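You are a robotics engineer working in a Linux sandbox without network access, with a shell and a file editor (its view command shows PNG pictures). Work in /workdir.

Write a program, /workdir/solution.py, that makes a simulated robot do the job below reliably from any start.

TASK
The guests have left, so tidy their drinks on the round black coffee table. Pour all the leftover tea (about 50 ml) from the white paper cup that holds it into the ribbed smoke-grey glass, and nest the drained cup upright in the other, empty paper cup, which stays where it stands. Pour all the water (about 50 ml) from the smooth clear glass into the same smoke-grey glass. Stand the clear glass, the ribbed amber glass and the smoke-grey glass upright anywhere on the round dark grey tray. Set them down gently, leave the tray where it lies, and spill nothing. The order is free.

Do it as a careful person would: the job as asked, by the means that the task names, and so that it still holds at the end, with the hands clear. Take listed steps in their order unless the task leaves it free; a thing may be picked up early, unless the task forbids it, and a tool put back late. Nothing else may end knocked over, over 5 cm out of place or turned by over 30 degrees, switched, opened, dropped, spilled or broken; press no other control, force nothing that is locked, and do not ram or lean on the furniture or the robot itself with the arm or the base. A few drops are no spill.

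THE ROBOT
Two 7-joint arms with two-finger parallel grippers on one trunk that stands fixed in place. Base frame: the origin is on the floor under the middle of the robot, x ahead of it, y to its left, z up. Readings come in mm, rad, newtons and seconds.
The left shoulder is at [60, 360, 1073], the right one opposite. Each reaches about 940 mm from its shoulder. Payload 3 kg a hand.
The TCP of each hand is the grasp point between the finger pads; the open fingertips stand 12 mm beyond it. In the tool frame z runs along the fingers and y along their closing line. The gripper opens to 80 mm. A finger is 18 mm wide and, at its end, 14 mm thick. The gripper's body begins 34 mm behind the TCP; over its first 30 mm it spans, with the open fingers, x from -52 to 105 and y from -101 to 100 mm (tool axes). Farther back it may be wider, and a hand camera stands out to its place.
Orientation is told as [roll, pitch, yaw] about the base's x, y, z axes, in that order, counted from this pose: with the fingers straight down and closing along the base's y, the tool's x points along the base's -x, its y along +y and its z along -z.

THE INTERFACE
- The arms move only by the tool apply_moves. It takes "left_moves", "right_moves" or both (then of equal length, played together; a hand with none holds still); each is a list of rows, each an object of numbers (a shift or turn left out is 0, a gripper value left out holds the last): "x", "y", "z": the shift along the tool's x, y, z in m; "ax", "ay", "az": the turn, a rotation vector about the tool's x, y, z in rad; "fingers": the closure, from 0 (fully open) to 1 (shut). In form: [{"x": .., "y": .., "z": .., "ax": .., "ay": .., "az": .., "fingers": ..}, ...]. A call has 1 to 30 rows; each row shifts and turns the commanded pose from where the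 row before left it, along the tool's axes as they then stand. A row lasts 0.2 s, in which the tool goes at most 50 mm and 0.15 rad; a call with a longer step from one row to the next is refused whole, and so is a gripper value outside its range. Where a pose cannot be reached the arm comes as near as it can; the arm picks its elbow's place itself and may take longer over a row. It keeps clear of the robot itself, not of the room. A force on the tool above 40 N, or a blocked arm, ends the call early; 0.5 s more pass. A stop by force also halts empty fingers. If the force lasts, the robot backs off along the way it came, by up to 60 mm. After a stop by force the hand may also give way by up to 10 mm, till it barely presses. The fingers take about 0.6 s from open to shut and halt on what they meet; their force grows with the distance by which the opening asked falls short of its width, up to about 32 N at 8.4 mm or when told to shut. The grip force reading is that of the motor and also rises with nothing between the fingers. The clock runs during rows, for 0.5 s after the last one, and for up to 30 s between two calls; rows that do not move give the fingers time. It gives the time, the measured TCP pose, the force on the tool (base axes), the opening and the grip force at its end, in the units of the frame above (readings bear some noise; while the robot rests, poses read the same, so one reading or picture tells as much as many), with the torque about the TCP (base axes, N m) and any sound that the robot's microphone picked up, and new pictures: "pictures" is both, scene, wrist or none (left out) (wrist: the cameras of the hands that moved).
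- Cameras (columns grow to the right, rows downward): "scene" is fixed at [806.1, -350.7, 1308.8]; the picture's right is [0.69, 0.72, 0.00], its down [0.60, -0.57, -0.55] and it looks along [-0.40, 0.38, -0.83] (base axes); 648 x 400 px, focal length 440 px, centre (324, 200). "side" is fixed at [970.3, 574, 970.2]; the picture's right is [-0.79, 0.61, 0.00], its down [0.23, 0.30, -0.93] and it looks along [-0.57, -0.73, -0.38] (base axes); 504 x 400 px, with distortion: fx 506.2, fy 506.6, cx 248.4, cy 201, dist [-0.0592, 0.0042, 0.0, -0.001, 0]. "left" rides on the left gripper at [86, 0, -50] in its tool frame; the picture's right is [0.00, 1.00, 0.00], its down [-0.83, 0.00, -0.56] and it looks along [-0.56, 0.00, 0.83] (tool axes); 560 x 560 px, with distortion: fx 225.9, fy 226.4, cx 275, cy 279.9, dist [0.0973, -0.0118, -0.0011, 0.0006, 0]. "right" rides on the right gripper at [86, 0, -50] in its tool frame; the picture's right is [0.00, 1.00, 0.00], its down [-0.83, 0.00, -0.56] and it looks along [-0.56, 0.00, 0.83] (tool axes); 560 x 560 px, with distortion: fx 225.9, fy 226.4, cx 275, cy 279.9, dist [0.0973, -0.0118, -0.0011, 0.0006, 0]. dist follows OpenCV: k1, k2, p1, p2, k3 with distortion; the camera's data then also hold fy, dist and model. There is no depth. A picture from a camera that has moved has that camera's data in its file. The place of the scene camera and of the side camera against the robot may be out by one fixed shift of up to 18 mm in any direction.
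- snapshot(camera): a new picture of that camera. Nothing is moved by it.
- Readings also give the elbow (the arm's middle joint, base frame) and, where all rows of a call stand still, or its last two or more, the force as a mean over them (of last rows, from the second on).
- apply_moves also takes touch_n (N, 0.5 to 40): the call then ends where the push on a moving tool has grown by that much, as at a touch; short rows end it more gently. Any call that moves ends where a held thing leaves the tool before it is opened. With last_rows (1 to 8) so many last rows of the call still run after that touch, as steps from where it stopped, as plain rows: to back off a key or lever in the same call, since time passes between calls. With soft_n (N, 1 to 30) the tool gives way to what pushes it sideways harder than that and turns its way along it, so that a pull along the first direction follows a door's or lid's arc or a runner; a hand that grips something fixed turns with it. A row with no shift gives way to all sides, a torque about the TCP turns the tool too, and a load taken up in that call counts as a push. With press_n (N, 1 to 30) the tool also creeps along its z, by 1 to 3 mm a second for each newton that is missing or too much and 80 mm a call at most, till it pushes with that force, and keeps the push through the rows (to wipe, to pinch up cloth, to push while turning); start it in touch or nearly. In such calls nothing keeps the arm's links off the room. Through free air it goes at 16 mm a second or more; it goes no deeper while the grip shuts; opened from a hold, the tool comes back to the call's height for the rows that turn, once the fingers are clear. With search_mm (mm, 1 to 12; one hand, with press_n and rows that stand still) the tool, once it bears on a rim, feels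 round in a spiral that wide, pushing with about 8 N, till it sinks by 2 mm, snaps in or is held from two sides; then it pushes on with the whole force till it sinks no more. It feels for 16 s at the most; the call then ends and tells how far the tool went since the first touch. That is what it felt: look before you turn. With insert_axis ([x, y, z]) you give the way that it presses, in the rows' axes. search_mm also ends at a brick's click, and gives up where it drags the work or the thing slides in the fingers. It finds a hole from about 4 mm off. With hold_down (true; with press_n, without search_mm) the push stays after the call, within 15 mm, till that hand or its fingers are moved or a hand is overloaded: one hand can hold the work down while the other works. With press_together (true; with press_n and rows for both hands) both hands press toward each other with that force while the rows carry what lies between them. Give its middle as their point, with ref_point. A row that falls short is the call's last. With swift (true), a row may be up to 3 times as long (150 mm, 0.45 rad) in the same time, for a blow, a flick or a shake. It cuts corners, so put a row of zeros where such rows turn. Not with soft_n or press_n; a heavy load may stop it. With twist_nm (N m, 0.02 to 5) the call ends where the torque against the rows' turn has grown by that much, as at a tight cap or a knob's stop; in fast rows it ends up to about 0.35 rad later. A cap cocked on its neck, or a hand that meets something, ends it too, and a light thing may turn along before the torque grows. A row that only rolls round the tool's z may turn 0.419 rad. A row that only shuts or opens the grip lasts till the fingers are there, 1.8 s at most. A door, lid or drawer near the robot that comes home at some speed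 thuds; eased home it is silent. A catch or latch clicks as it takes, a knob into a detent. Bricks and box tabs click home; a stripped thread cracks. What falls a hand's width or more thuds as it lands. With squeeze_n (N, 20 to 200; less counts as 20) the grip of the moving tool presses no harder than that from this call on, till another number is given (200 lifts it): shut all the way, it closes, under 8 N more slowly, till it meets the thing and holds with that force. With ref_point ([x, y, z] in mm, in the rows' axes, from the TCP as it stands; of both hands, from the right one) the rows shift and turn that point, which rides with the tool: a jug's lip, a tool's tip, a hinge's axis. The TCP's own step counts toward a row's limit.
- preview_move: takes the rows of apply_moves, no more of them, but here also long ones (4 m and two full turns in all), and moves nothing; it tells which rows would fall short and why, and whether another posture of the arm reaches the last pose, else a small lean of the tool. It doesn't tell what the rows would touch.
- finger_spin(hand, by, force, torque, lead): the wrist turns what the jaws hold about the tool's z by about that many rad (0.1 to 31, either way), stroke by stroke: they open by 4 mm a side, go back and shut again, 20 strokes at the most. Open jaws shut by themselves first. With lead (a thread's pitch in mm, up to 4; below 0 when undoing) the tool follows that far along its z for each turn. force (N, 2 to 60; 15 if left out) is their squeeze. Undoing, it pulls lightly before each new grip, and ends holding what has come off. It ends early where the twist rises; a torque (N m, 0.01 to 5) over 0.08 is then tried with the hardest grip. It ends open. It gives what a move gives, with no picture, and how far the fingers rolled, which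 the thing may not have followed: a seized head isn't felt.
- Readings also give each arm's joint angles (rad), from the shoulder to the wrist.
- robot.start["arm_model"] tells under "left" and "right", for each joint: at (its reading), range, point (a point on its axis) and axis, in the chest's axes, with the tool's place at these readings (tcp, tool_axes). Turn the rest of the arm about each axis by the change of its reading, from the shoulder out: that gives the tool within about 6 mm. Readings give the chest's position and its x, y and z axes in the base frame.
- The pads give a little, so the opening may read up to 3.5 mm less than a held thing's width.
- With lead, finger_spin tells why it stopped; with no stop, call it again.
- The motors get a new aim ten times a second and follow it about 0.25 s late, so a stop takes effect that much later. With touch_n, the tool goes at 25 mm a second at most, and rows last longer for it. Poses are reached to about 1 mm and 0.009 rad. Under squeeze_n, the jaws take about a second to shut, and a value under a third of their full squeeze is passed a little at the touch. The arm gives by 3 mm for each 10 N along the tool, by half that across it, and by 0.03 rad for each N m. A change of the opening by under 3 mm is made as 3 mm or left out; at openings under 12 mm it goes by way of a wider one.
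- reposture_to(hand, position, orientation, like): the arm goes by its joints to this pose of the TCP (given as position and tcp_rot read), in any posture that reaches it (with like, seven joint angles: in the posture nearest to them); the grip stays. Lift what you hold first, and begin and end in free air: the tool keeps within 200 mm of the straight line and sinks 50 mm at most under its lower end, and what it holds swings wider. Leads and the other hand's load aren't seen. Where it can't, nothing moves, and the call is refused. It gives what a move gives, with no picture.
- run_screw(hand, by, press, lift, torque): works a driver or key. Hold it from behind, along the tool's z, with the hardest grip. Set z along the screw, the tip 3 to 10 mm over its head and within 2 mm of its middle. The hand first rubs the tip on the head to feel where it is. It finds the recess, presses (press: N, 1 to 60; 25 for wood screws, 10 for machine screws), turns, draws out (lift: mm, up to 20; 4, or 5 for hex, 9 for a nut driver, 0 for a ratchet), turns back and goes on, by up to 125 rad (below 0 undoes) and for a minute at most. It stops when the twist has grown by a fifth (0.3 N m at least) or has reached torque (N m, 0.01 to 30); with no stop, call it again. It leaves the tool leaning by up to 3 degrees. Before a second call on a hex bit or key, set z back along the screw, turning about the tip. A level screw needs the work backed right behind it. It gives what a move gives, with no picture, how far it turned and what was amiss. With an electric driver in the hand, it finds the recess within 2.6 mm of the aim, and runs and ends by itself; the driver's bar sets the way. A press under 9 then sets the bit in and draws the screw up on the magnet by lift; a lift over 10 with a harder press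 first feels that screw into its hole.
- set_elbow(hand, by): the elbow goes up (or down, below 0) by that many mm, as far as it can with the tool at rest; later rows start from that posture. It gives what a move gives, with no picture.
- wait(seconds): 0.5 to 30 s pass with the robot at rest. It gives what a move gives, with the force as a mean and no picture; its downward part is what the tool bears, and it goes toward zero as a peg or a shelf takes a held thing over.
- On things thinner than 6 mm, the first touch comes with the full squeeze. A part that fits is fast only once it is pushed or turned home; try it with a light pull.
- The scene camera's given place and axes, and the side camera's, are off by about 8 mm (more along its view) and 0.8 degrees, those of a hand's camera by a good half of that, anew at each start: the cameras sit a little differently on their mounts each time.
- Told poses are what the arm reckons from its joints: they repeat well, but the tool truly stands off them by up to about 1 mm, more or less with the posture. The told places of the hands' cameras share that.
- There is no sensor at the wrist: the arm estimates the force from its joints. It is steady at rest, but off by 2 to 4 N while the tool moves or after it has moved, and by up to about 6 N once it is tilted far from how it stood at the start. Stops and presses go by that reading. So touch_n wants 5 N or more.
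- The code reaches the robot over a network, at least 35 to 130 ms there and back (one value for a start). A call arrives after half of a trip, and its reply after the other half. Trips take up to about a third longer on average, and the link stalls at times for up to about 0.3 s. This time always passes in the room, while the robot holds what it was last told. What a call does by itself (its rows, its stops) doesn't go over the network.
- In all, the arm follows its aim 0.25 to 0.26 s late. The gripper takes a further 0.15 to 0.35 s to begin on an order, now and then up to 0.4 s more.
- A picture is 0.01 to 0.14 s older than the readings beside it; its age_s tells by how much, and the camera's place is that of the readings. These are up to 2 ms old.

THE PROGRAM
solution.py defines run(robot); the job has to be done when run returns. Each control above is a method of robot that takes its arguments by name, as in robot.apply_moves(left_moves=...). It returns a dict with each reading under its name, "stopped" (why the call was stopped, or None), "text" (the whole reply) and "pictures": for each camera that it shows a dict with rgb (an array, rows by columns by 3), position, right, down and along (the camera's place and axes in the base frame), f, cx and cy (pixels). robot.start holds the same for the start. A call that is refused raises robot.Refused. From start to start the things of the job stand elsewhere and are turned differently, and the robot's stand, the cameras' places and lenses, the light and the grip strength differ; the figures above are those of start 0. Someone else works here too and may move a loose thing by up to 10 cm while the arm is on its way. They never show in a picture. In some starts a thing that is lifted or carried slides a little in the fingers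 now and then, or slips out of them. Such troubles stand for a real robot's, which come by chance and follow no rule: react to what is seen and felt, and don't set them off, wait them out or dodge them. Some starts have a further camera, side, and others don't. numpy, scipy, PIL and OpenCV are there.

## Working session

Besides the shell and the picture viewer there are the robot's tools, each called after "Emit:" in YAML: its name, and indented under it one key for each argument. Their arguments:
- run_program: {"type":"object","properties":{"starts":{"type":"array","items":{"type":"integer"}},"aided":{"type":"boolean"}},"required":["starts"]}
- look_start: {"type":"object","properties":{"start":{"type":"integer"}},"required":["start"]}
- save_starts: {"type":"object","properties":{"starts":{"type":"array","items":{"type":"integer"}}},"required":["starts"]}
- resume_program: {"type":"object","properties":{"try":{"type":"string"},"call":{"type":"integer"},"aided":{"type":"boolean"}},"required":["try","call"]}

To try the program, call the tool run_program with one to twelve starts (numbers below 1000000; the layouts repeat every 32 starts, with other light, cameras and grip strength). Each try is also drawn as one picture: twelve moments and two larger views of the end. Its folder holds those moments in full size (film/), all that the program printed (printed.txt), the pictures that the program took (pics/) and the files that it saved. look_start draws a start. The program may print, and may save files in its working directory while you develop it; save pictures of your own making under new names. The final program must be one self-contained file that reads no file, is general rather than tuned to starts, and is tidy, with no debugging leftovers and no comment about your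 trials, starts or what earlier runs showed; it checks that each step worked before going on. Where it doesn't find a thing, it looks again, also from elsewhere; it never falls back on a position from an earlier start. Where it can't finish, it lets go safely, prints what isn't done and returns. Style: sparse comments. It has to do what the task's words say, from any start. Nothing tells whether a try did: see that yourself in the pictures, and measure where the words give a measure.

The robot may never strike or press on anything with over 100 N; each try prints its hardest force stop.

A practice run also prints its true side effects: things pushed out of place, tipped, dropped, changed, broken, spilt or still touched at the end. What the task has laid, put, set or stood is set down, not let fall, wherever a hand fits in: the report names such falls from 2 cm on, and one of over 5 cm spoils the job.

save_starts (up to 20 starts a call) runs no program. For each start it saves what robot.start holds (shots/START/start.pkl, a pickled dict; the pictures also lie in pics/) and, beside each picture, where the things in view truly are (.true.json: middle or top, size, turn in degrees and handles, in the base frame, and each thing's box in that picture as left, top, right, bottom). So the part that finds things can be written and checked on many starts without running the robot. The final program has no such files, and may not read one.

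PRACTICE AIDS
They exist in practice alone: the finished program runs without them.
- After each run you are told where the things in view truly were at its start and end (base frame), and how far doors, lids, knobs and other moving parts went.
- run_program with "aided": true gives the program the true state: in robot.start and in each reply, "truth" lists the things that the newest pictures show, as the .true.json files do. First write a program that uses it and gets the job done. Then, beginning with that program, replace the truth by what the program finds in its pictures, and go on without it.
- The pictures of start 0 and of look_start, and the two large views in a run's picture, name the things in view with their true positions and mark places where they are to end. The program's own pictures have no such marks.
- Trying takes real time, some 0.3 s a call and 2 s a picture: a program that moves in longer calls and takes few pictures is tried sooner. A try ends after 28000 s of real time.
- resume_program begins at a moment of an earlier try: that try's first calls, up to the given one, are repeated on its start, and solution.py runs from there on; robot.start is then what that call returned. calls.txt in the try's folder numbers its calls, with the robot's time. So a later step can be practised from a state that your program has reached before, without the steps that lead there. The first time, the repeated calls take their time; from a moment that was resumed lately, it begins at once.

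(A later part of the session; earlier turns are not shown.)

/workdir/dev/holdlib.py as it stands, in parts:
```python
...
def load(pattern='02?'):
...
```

Emit:
run_program:
  starts: [212,213,214,215,216,217,218,219,220,221,222,223]

```text
start 212: the program ran to its end; ended at 229 s after 127 calls; force stops 0; side effects: none; picture: runs/032_start212/film.png
truly, at the start (base frame, mm): used paper cup middle [488.0, 159.0, 464.0], turned 135.0 degrees; used smoked glass middle [599.0, 100.0, 486.0], turned 135.0 degrees; used paper cup middle [401.0, 114.0, 464.0], turned 135.0 degrees; used clear glass middle [681.0, 26.0, 484.0], turned 135.0 degrees; round tray middle [474.0, -110.0, 437.0], turned 135.0 degrees; used amber glass middle [709.0, -101.0, 486.0], turned 135.0 degrees
truly, at the end (base frame, mm): used paper cup middle [404.0, 112.0, 494.0], turned -139.0 degrees; used smoked glass middle [388.0, -77.0, 490.0], turned -166.0 degrees; used paper cup middle [404.0, 112.0, 464.0], turned 133.0 degrees; used clear glass middle [558.0, -75.0, 488.0], turned 152.0 degrees; round tray middle [474.0, -110.0, 437.0], turned 135.0 degrees; used amber glass middle [474.0, -201.0, 490.0], turned -164.0 degrees
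All done.

start 213: the program ran to its end; ended at 227 s after 125 calls; force stops 0; side effects: none; picture: runs/032_start213/film.png
truly, at the start (base frame, mm): used paper cup middle [370.0, 89.0, 464.0], turned -180.0 degrees; used smoked glass middle [490.0, 126.0, 486.0], turned -180.0 degrees; used paper cup middle [340.0, -3.0, 464.0], turned -180.0 degrees; used clear glass middle [600.0, 132.0, 484.0], turned -180.0 degrees; round tray middle [550.0, -111.0, 437.0], turned -180.0 degrees; used amber glass middle [710.0, 61.0, 486.0], turned -180.0 degrees
truly, at the end (base frame, mm): used paper cup middle [340.0, -3.0, 493.0], turned 123.0 degrees; used smoked glass middle [489.0, -44.0, 490.0], turned 136.0 degrees; used paper cup middle [340.0, -3.0, 464.0], turned -180.0 degrees; used clear glass middle [515.0, -196.0, 488.0], turned -23.0 degrees; round tray middle [550.0, -111.0, 437.0], turned 180.0 degrees; used amber glass middle [618.0, -47.0, 490.0], turned 151.0 degrees
All done.

start 214: the program ran to its end; ended at 222 s after 125 calls; force stops 0; side effects: none; picture: runs/032_start214/film.png
truly, at the start (base frame, mm): used paper cup middle [341.0, 107.0, 464.0], turned 180.0 degrees; used smoked glass middle [461.0, 144.0, 486.0], turned 180.0 degrees; used paper cup middle [311.0, 14.0, 464.0], turned 180.0 degrees; used clear glass middle [562.0, 126.0, 484.0], turned 4.0 degrees; round tray middle [521.0, -93.0, 437.0], turned 180.0 degrees; used amber glass middle [681.0, 79.0, 486.0], turned 180.0 degrees
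truly, at the end (base frame, mm): used paper cup middle [311.0, 14.0, 493.0], turned -122.0 degrees; used smoked glass middle [430.0, -93.0, 490.0], turned 120.0 degrees; used paper cup middle [311.0, 14.0, 464.0], turned -179.0 degrees; used clear glass middle [557.0, -179.0, 488.0], turned 113.0 degrees; round tray middle [521.0, -93.0, 437.0], turned 180.0 degrees; used amber glass middle [587.0, -28.0, 490.0], turned 151.0 degrees
All done.

start 215: the program ran to its end; ended at 223 s after 125 calls; force stops 0; side effects: none; picture: runs/032_start215/film.png
truly, at the start (base frame, mm): used paper cup middle [370.0, 57.0, 464.0], turned -180.0 degrees; used smoked glass middle [490.0, 94.0, 486.0], turned -180.0 degrees; used paper cup middle [340.0, -35.0, 464.0], turned -180.0 degrees; used clear glass middle [600.0, 100.0, 484.0], turned -180.0 degrees; round tray middle [550.0, -143.0, 437.0], turned -180.0 degrees; used amber glass middle [710.0, 29.0, 486.0], turned -180.0 degrees
truly, at the end (base frame, mm): used paper cup middle [341.0, -34.0, 493.0], turned 127.0 degrees; used smoked glass middle [486.0, -80.0, 490.0], turned 134.0 degrees; used paper cup middle [341.0, -34.0, 464.0], turned -179.0 degrees; used clear glass middle [551.0, -235.0, 488.0], turned -41.0 degrees; round tray middle [550.0, -143.0, 437.0], turned 180.0 degrees; used amber glass middle [617.0, -80.0, 490.0], turned 151.0 degrees
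All done.

start 216: the program ran to its end; ended at 202 s after 115 calls; force stops 0; side effects: none; picture: runs/032_start216/film.png
truly, at the start (base frame, mm): used paper cup middle [370.0, 153.0, 464.0], turned -180.0 degrees; used smoked glass middle [490.0, 190.0, 486.0], turned -180.0 degrees; used paper cup middle [340.0, 61.0, 464.0], turned -180.0 degrees; used clear glass middle [609.0, 177.0, 484.0], turned 6.0 degrees; round tray middle [550.0, -47.0, 437.0], turned -180.0 degrees; used amber glass middle [710.0, 125.0, 486.0], turned -180.0 degrees
truly, at the end (base frame, mm): used paper cup middle [339.0, 61.0, 493.0], turned -126.0 degrees; used smoked glass middle [514.0, 39.0, 490.0], turned 151.0 degrees; used paper cup middle [339.0, 61.0, 464.0], turned -180.0 degrees; used clear glass middle [464.0, -83.0, 488.0], turned 77.0 degrees; round tray middle [550.0, -47.0, 437.0], turned 180.0 degrees; used amber glass middle [633.0, -14.0, 490.0], turned 119.0 degrees
All done.

start 217: the program ran to its end; ended at 212 s after 117 calls; force stops 0; side effects: none; picture: runs/032_start217/film.png
truly, at the start (base frame, mm): used paper cup middle [460.0, -309.0, 464.0], turned 135.0 degrees; used smoked glass middle [571.0, -354.0, 486.0], turned 76.0 degrees; used paper cup middle [374.0, -353.0, 464.0], turned 135.0 degrees; used clear glass middle [653.0, -442.0, 484.0], turned 135.0 degrees; round tray middle [446.0, -578.0, 437.0], turned 135.0 degrees; used amber glass middle [681.0, -569.0, 486.0], turned 135.0 degrees
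truly, at the end (base frame, mm): used paper cup middle [374.0, -353.0, 493.0], turned 38.0 degrees; used smoked glass middle [530.0, -544.0, 490.0], turned 31.0 degrees; used paper cup middle [374.0, -353.0, 464.0], turned 135.0 degrees; used clear glass middle [446.0, -672.0, 488.0], turned -124.0 degrees; round tray middle [446.0, -578.0, 437.0], turned 135.0 degrees; used amber glass middle [353.0, -577.0, 490.0], turned -15.0 degrees
All done.

start 218: the program ran to its end; ended at 210 s after 118 calls; force stops 0; side effects: none; picture: runs/032_start218/film.png
truly, at the start (base frame, mm): used paper cup middle [432.0, -130.0, 464.0], turned -90.0 degrees; used smoked glass middle [395.0, -10.0, 486.0], turned -90.0 degrees; used paper cup middle [524.0, -160.0, 464.0], turned -90.0 degrees; used clear glass middle [389.0, 100.0, 484.0], turned -90.0 degrees; round tray middle [632.0, 50.0, 437.0], turned -90.0 degrees; used amber glass middle [460.0, 210.0, 486.0], turned -90.0 degrees
truly, at the end (base frame, mm): used paper cup middle [524.0, -159.0, 494.0], turned -76.0 degrees; used smoked glass middle [546.0, 84.0, 490.0], turned -62.0 degrees; used paper cup middle [524.0, -159.0, 464.0], turned -90.0 degrees; used clear glass middle [601.0, -35.0, 488.0], turned -161.0 degrees; round tray middle [632.0, 50.0, 437.0], turned -90.0 degrees; used amber glass middle [667.0, 135.0, 490.0], turned -30.0 degrees
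All done.

start 219: the program ran to its end; ended at 240 s after 127 calls; force stops 0; side effects: none; picture: runs/032_start219/film.png
truly, at the start (base frame, mm): used paper cup middle [362.0, 57.0, 464.0], turned -180.0 degrees; used smoked glass middle [482.0, 94.0, 486.0], turned -180.0 degrees; used paper cup middle [332.0, -35.0, 464.0], turned -180.0 degrees; used clear glass middle [582.0, 97.0, 484.0], turned 81.0 degrees; round tray middle [542.0, -143.0, 437.0], turned -180.0 degrees; used amber glass middle [702.0, 29.0, 486.0], turned -180.0 degrees
truly, at the end (base frame, mm): used paper cup middle [333.0, -34.0, 493.0], turned 58.0 degrees; used smoked glass middle [511.0, -62.0, 490.0], turned 152.0 degrees; used paper cup middle [333.0, -34.0, 464.0], turned -179.0 degrees; used clear glass middle [579.0, -227.0, 488.0], turned -171.0 degrees; round tray middle [542.0, -143.0, 437.0], turned 180.0 degrees; used amber glass middle [456.0, -182.0, 490.0], turned 155.0 degrees
All done.

start 220: the program ran to its end; ended at 205 s after 115 calls; force stops 0; side effects: none; picture: runs/032_start220/film.png
truly, at the start (base frame, mm): used paper cup middle [370.0, 207.0, 464.0], turned 180.0 degrees; used smoked glass middle [490.0, 244.0, 486.0], turned 180.0 degrees; used paper cup middle [340.0, 114.0, 464.0], turned 180.0 degrees; used clear glass middle [600.0, 249.0, 484.0], turned 180.0 degrees; round tray middle [550.0, 7.0, 437.0], turned 180.0 degrees; used amber glass middle [710.0, 179.0, 486.0], turned 180.0 degrees
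truly, at the end (base frame, mm): used paper cup middle [339.0, 115.0, 493.0], turned -127.0 degrees; used smoked glass middle [485.0, 74.0, 490.0], turned 133.0 degrees; used paper cup middle [339.0, 115.0, 464.0], turned 180.0 degrees; used clear glass middle [485.0, -59.0, 488.0], turned -80.0 degrees; round tray middle [550.0, 7.0, 437.0], turned 180.0 degrees; used amber glass middle [635.0, 40.0, 490.0], turned 150.0 degrees
All done.

start 221: the program ran to its end; ended at 200 s after 115 calls; force stops 0; side effects: none; picture: runs/032_start221/film.png
truly, at the start (base frame, mm): used paper cup middle [370.0, 10.0, 464.0], turned -180.0 degrees; used smoked glass middle [490.0, 47.0, 486.0], turned -180.0 degrees; used paper cup middle [340.0, -82.0, 464.0], turned -180.0 degrees; used clear glass middle [586.0, 33.0, 484.0], turned 88.0 degrees; round tray middle [550.0, -190.0, 437.0], turned -180.0 degrees; used amber glass middle [710.0, -18.0, 486.0], turned -180.0 degrees
truly, at the end (base frame, mm): used paper cup middle [339.0, -82.0, 493.0], turned 52.0 degrees; used smoked glass middle [515.0, -107.0, 490.0], turned 149.0 degrees; used paper cup middle [339.0, -82.0, 464.0], turned -180.0 degrees; used clear glass middle [615.0, -255.0, 488.0], turned 157.0 degrees; round tray middle [550.0, -190.0, 437.0], turned 180.0 degrees; used amber glass middle [633.0, -152.0, 490.0], turned -89.0 degrees
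All done.

start 222: the program ran to its end; ended at 229 s after 128 calls; force stops 0; side effects: none; picture: runs/032_start222/film.png
truly, at the start (base frame, mm): used paper cup middle [498.0, 148.0, 464.0], turned 135.0 degrees; used smoked glass middle [610.0, 89.0, 486.0], turned 135.0 degrees; used paper cup middle [412.0, 104.0, 464.0], turned 135.0 degrees; used clear glass middle [691.0, 15.0, 484.0], turned 135.0 degrees; round tray middle [484.0, -121.0, 437.0], turned 135.0 degrees; used amber glass middle [719.0, -112.0, 486.0], turned 135.0 degrees
truly, at the end (base frame, mm): used paper cup middle [413.0, 103.0, 494.0], turned -139.0 degrees; used smoked glass middle [401.0, -86.0, 490.0], turned -162.0 degrees; used paper cup middle [413.0, 103.0, 464.0], turned 133.0 degrees; used clear glass middle [569.0, -86.0, 488.0], turned 151.0 degrees; round tray middle [484.0, -121.0, 437.0], turned 135.0 degrees; used amber glass middle [484.0, -211.0, 490.0], turned -164.0 degrees
All done.

start 223: the program ran to its end; ended at 208 s after 115 calls; force stops 0; side effects: none; picture: runs/032_start223/film.png
truly, at the start (base frame, mm): used paper cup middle [370.0, -25.0, 464.0], turned 180.0 degrees; used smoked glass middle [490.0, 12.0, 486.0], turned 180.0 degrees; used paper cup middle [340.0, -118.0, 464.0], turned 180.0 degrees; used clear glass middle [600.0, 17.0, 484.0], turned 180.0 degrees; round tray middle [550.0, -225.0, 437.0], turned 180.0 degrees; used amber glass middle [710.0, -53.0, 486.0], turned 180.0 degrees
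truly, at the end (base frame, mm): used paper cup middle [340.0, -116.0, 493.0], turned 174.0 degrees; used smoked glass middle [488.0, -163.0, 490.0], turned 138.0 degrees; used paper cup middle [340.0, -116.0, 464.0], turned 180.0 degrees; used clear glass middle [587.0, -310.0, 488.0], turned -93.0 degrees; round tray middle [550.0, -225.0, 437.0], turned 180.0 degrees; used amber glass middle [638.0, -189.0, 490.0], turned 180.0 degrees
All done.
```

```bash
cd /workdir; python3 - <<'E'
import pickle,glob
f=sorted(glob.glob('runs/028_*/log.pkl'))[0]
L=pickle.load(open(f,'rb'))
print(L[0][2]['truth'])
print([r['truth'] for n,k,r in L if r.get('truth')][-1])
E
cat runs/031_start211/pics/130_left.json
```

```text
[{'name': 'used paper cup', 'centre': [382.0, 57.0, 464.0], 'size': [66.0, 65.0, 78.0], 'yaw': 180.0, 'tilt': 0, 'foot_top_z': [425.0, 503.0]}, {'name': 'used smoked glass', 'centre': [502.0, 94.0, 486.0], 'size': [92.0, 90.0, 122.0], 'yaw': 180.0, 'tilt': 0, 'foot_top_z': [425.0, 547.0]}, {'name': 'used paper cup', 'centre': [352.0, -36.0, 464.0], 'size': [66.0, 65.0, 78.0], 'yaw': 180.0, 'tilt': 0, 'foot_top_z': [425.0, 503.0]}, {'name': 'used clear glass', 'centre': [612.0, 99.0, 484.0], 'size': [74.0, 72.0, 118.0], 'yaw': 180.0, 'tilt': 0, 'foot_top_z': [425.0, 543.0]}, {'name': 'round tray', 'centre': [562.0, -143.0, 437.0], 'size': [330.0, 330.0, 24.0], 'yaw': 180.0, 'tilt': 0, 'foot_top_z': [425.0, 449.0]}, {'name': 'used amber glass', 'centre': [722.0, 29.0, 486.0], 'size': [92.0, 90.0, 122.0], 'yaw': 180.0, 'tilt': 0, 'foot_top_z': [425.0, 547.0]}]
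[{'name': 'used paper cup', 'centre': [352.0, -36.0, 493.0], 'size': [66.0, 65.0, 78.0], 'yaw': 109.0, 'tilt': 0, 'foot_top_z': [454.0, 532.0]}, {'name': 'used smoked glass', 'centre': [498.0, -81.0, 490.0], 'size': [92.0, 90.0, 122.0], 'yaw': 137.0, 'tilt': 0, 'foot_top_z': [429.0, 551.0]}, {'name': 'used paper cup', 'centre': [352.0, -36.0, 464.0], 'size': [66.0, 65.0, 78.0], 'yaw': -179.0, 'tilt': 0, 'foot_top_z': [425.0, 503.0]}, {'name': 'used clear glass', 'centre': [526.0, -229.0, 488.0], 'size': [74.0, 72.0, 118.0], 'yaw': -20.0, 'tilt': 0, 'foot_top_z': [429.0, 547.0]}, {'name': 'round tray', 'centre': [562.0, -143.0, 437.0], 'size': [330.0, 330.0, 24.0], 'yaw': 180.0, 'tilt': 0, 'foot_top_z': [425.0, 449.0]}, {'name': 'used amber glass', 'centre': [628.0, -78.0, 490.0], 'size': [92.0, 90.0, 122.0], 'yaw': 149.0, 'tilt': 0, 'foot_top_z': [429.0, 551.0]}]
{"position": [564.1, 7.0, 666.7], "right": [0.9665, -0.2569, 0.0002], "down": [-0.2129, -0.8004, 0.5604], "along": [-0.1438, -0.5416, -0.8282], "f": 225.9, "cx": 275.0, "cy": 279.9, "fy": 226.4, "dist": [0.0973, -0.0118, -0.0011, 0.0006, 0], "model": "radial", "age_s": 0.103}
```

```bash
cd /workdir; cat > dev/ends.py <<'E'
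import glob,json,sys,cv2,numpy as np
tiles=[]
for run in sorted(glob.glob(f'/workdir/runs/{sys.argv[1]}_*')):
    P=[]
    for j in sorted(glob.glob(run+'/pics/*_left.json')+glob.glob(run+'/pics/*_right.json')):
        if '/000_' in j: continue
        c=json.load(open(j)); z=-0.56*np.array(c['down'])+0.83*np.array(c['along']); P.append((j[:-4]+'png',c,z))
    pours=[p for p in P if p[2][2]>-0.45]
    top=P[-4]
    row=[cv2.imread(p[0])[60:480,70:490] for p in pours[:2]]+[cv2.imread(top[0])[130:430,130:430]]
    row=[cv2.resize(r,(300,300),interpolation=cv2.INTER_AREA) for r in row]
    cv2.putText(row[0],run[-3:],(4,20),0,.7,(0,255,255),2); tiles.append(np.hstack(row))
cv2.imwrite(sys.argv[2],np.vstack([np.hstack(tiles[i:i+2]) for i in range(0,len(tiles),2)]))
E
python3 dev/ends.py 032 dev/ends032.png; python3 dev/ends.py 031 dev/ends031.png
```

```text
(no output)
```

View /workdir/dev/ends032.png

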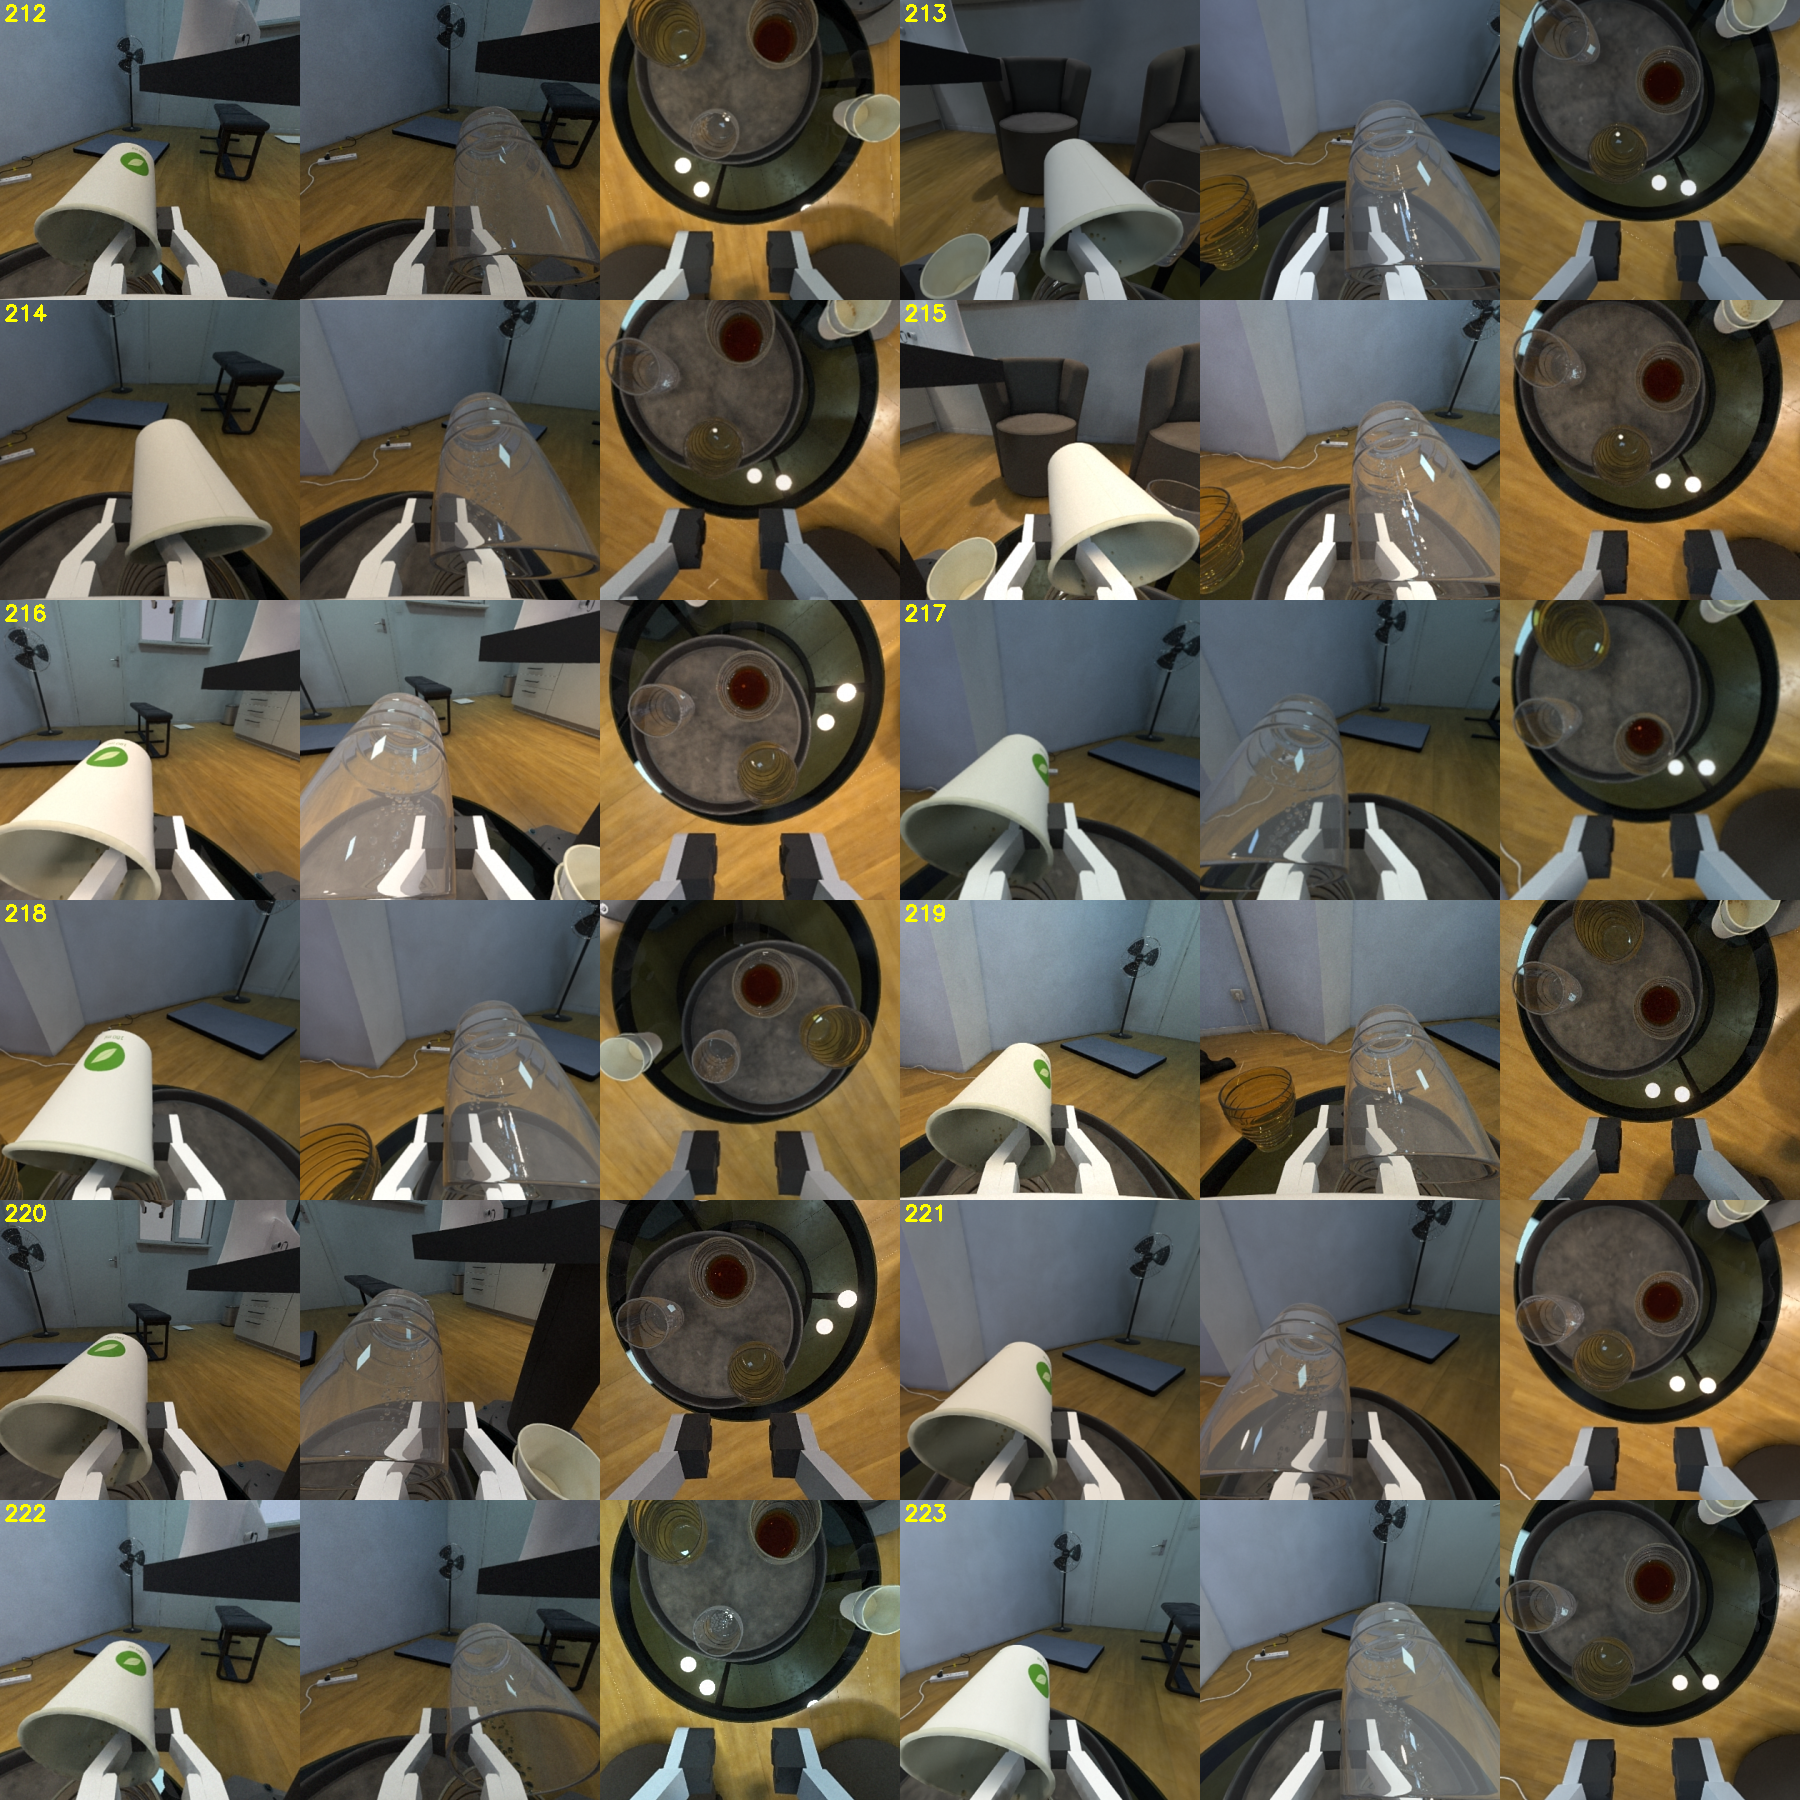

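View /workdir/dev/ends031.png

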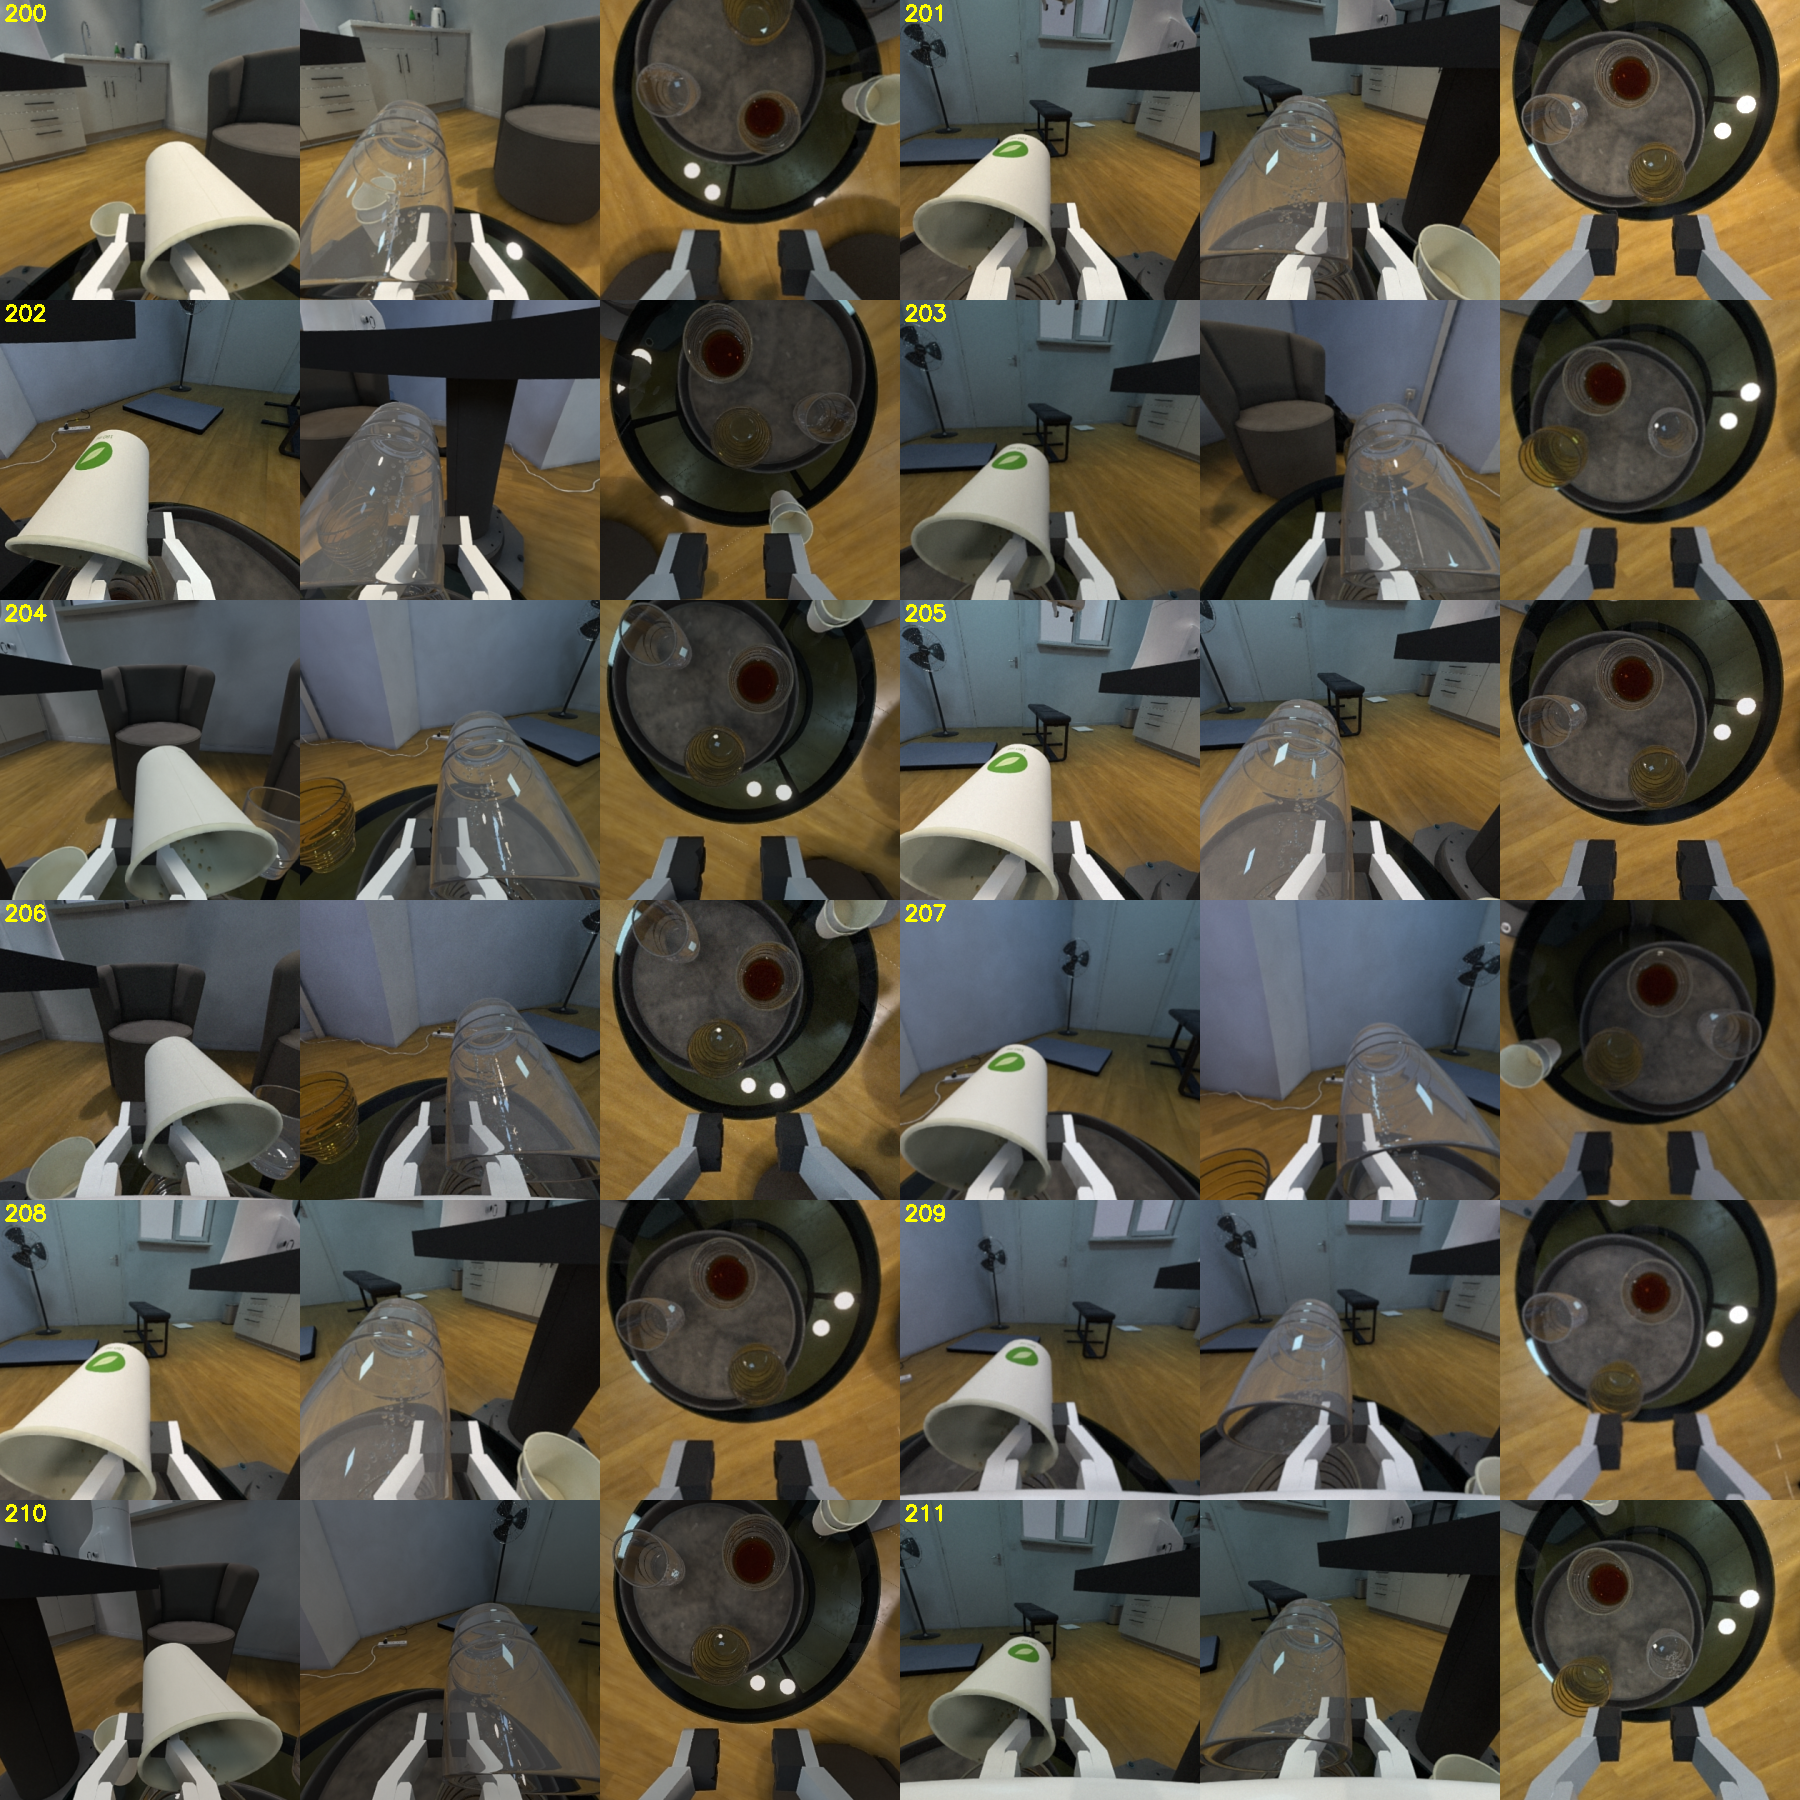

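```bash
cd /workdir; md5sum solution.py runs/03[12]_*/solution.py | cut -c1-32 | sort | uniq -c; cat runs/03[12]_*/printed.txt | sort | uniq -c; grep -n '#' solution.py | cut -c1-150
```

```text
     25 fe95f479d6651cdc1eede4067387aed0
     24 All done.
125:# ---------------------------------------------------------------- kinematics
227:# ---------------------------------------------------------------- collisions
284:# ---------------------------------------------------------------- planning
285:#
286:# A path is a run of vessel poses (foot x, y, z, heading, tilt toward the heading).
287:# The grip, which is the tool's pose in the vessel's frame, turns it into tool poses.
490:# ---------------------------------------------------------------- pictures
521:        # Edge directions by their doubled angle, so that it doesn't matter which side is lighter.
602:            # A wide ring tells its distance by its size as well.
648:# ---------------------------------------------------------------- keeping track of things
654:# Shape, height over the ground, and the weight that makes up for how faintly it shows.
712:    # -- calibration: each stay of a thing at one place ties the views of it together
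745:    # -- finding everything anew
823:    # -- following the things from view to view
841:        # From the side, the two rims of nested cups pass for each other.
872:# ---------------------------------------------------------------- motion
975:# ---------------------------------------------------------------- the job
977:# The smoked glass goes first, so that it never has to be carried full.
983:# Heading off the arm's line, lean, and the camera's distance back from and height over the table.
1033:    # -- moving the empty hands
1067:    # -- looking
1111:            # A rib can pass for the rim, so a ribbed glass is only believed where it has slid farther than that.
1130:    # -- choosing how to do a step
1195:    # -- handling
1271:            # The vessel may have swung in the fingers: see its true tilt and make up what is lacking.
1342:    # -- the whole
1389:            # What fails again and again waits until the others have made room.
```

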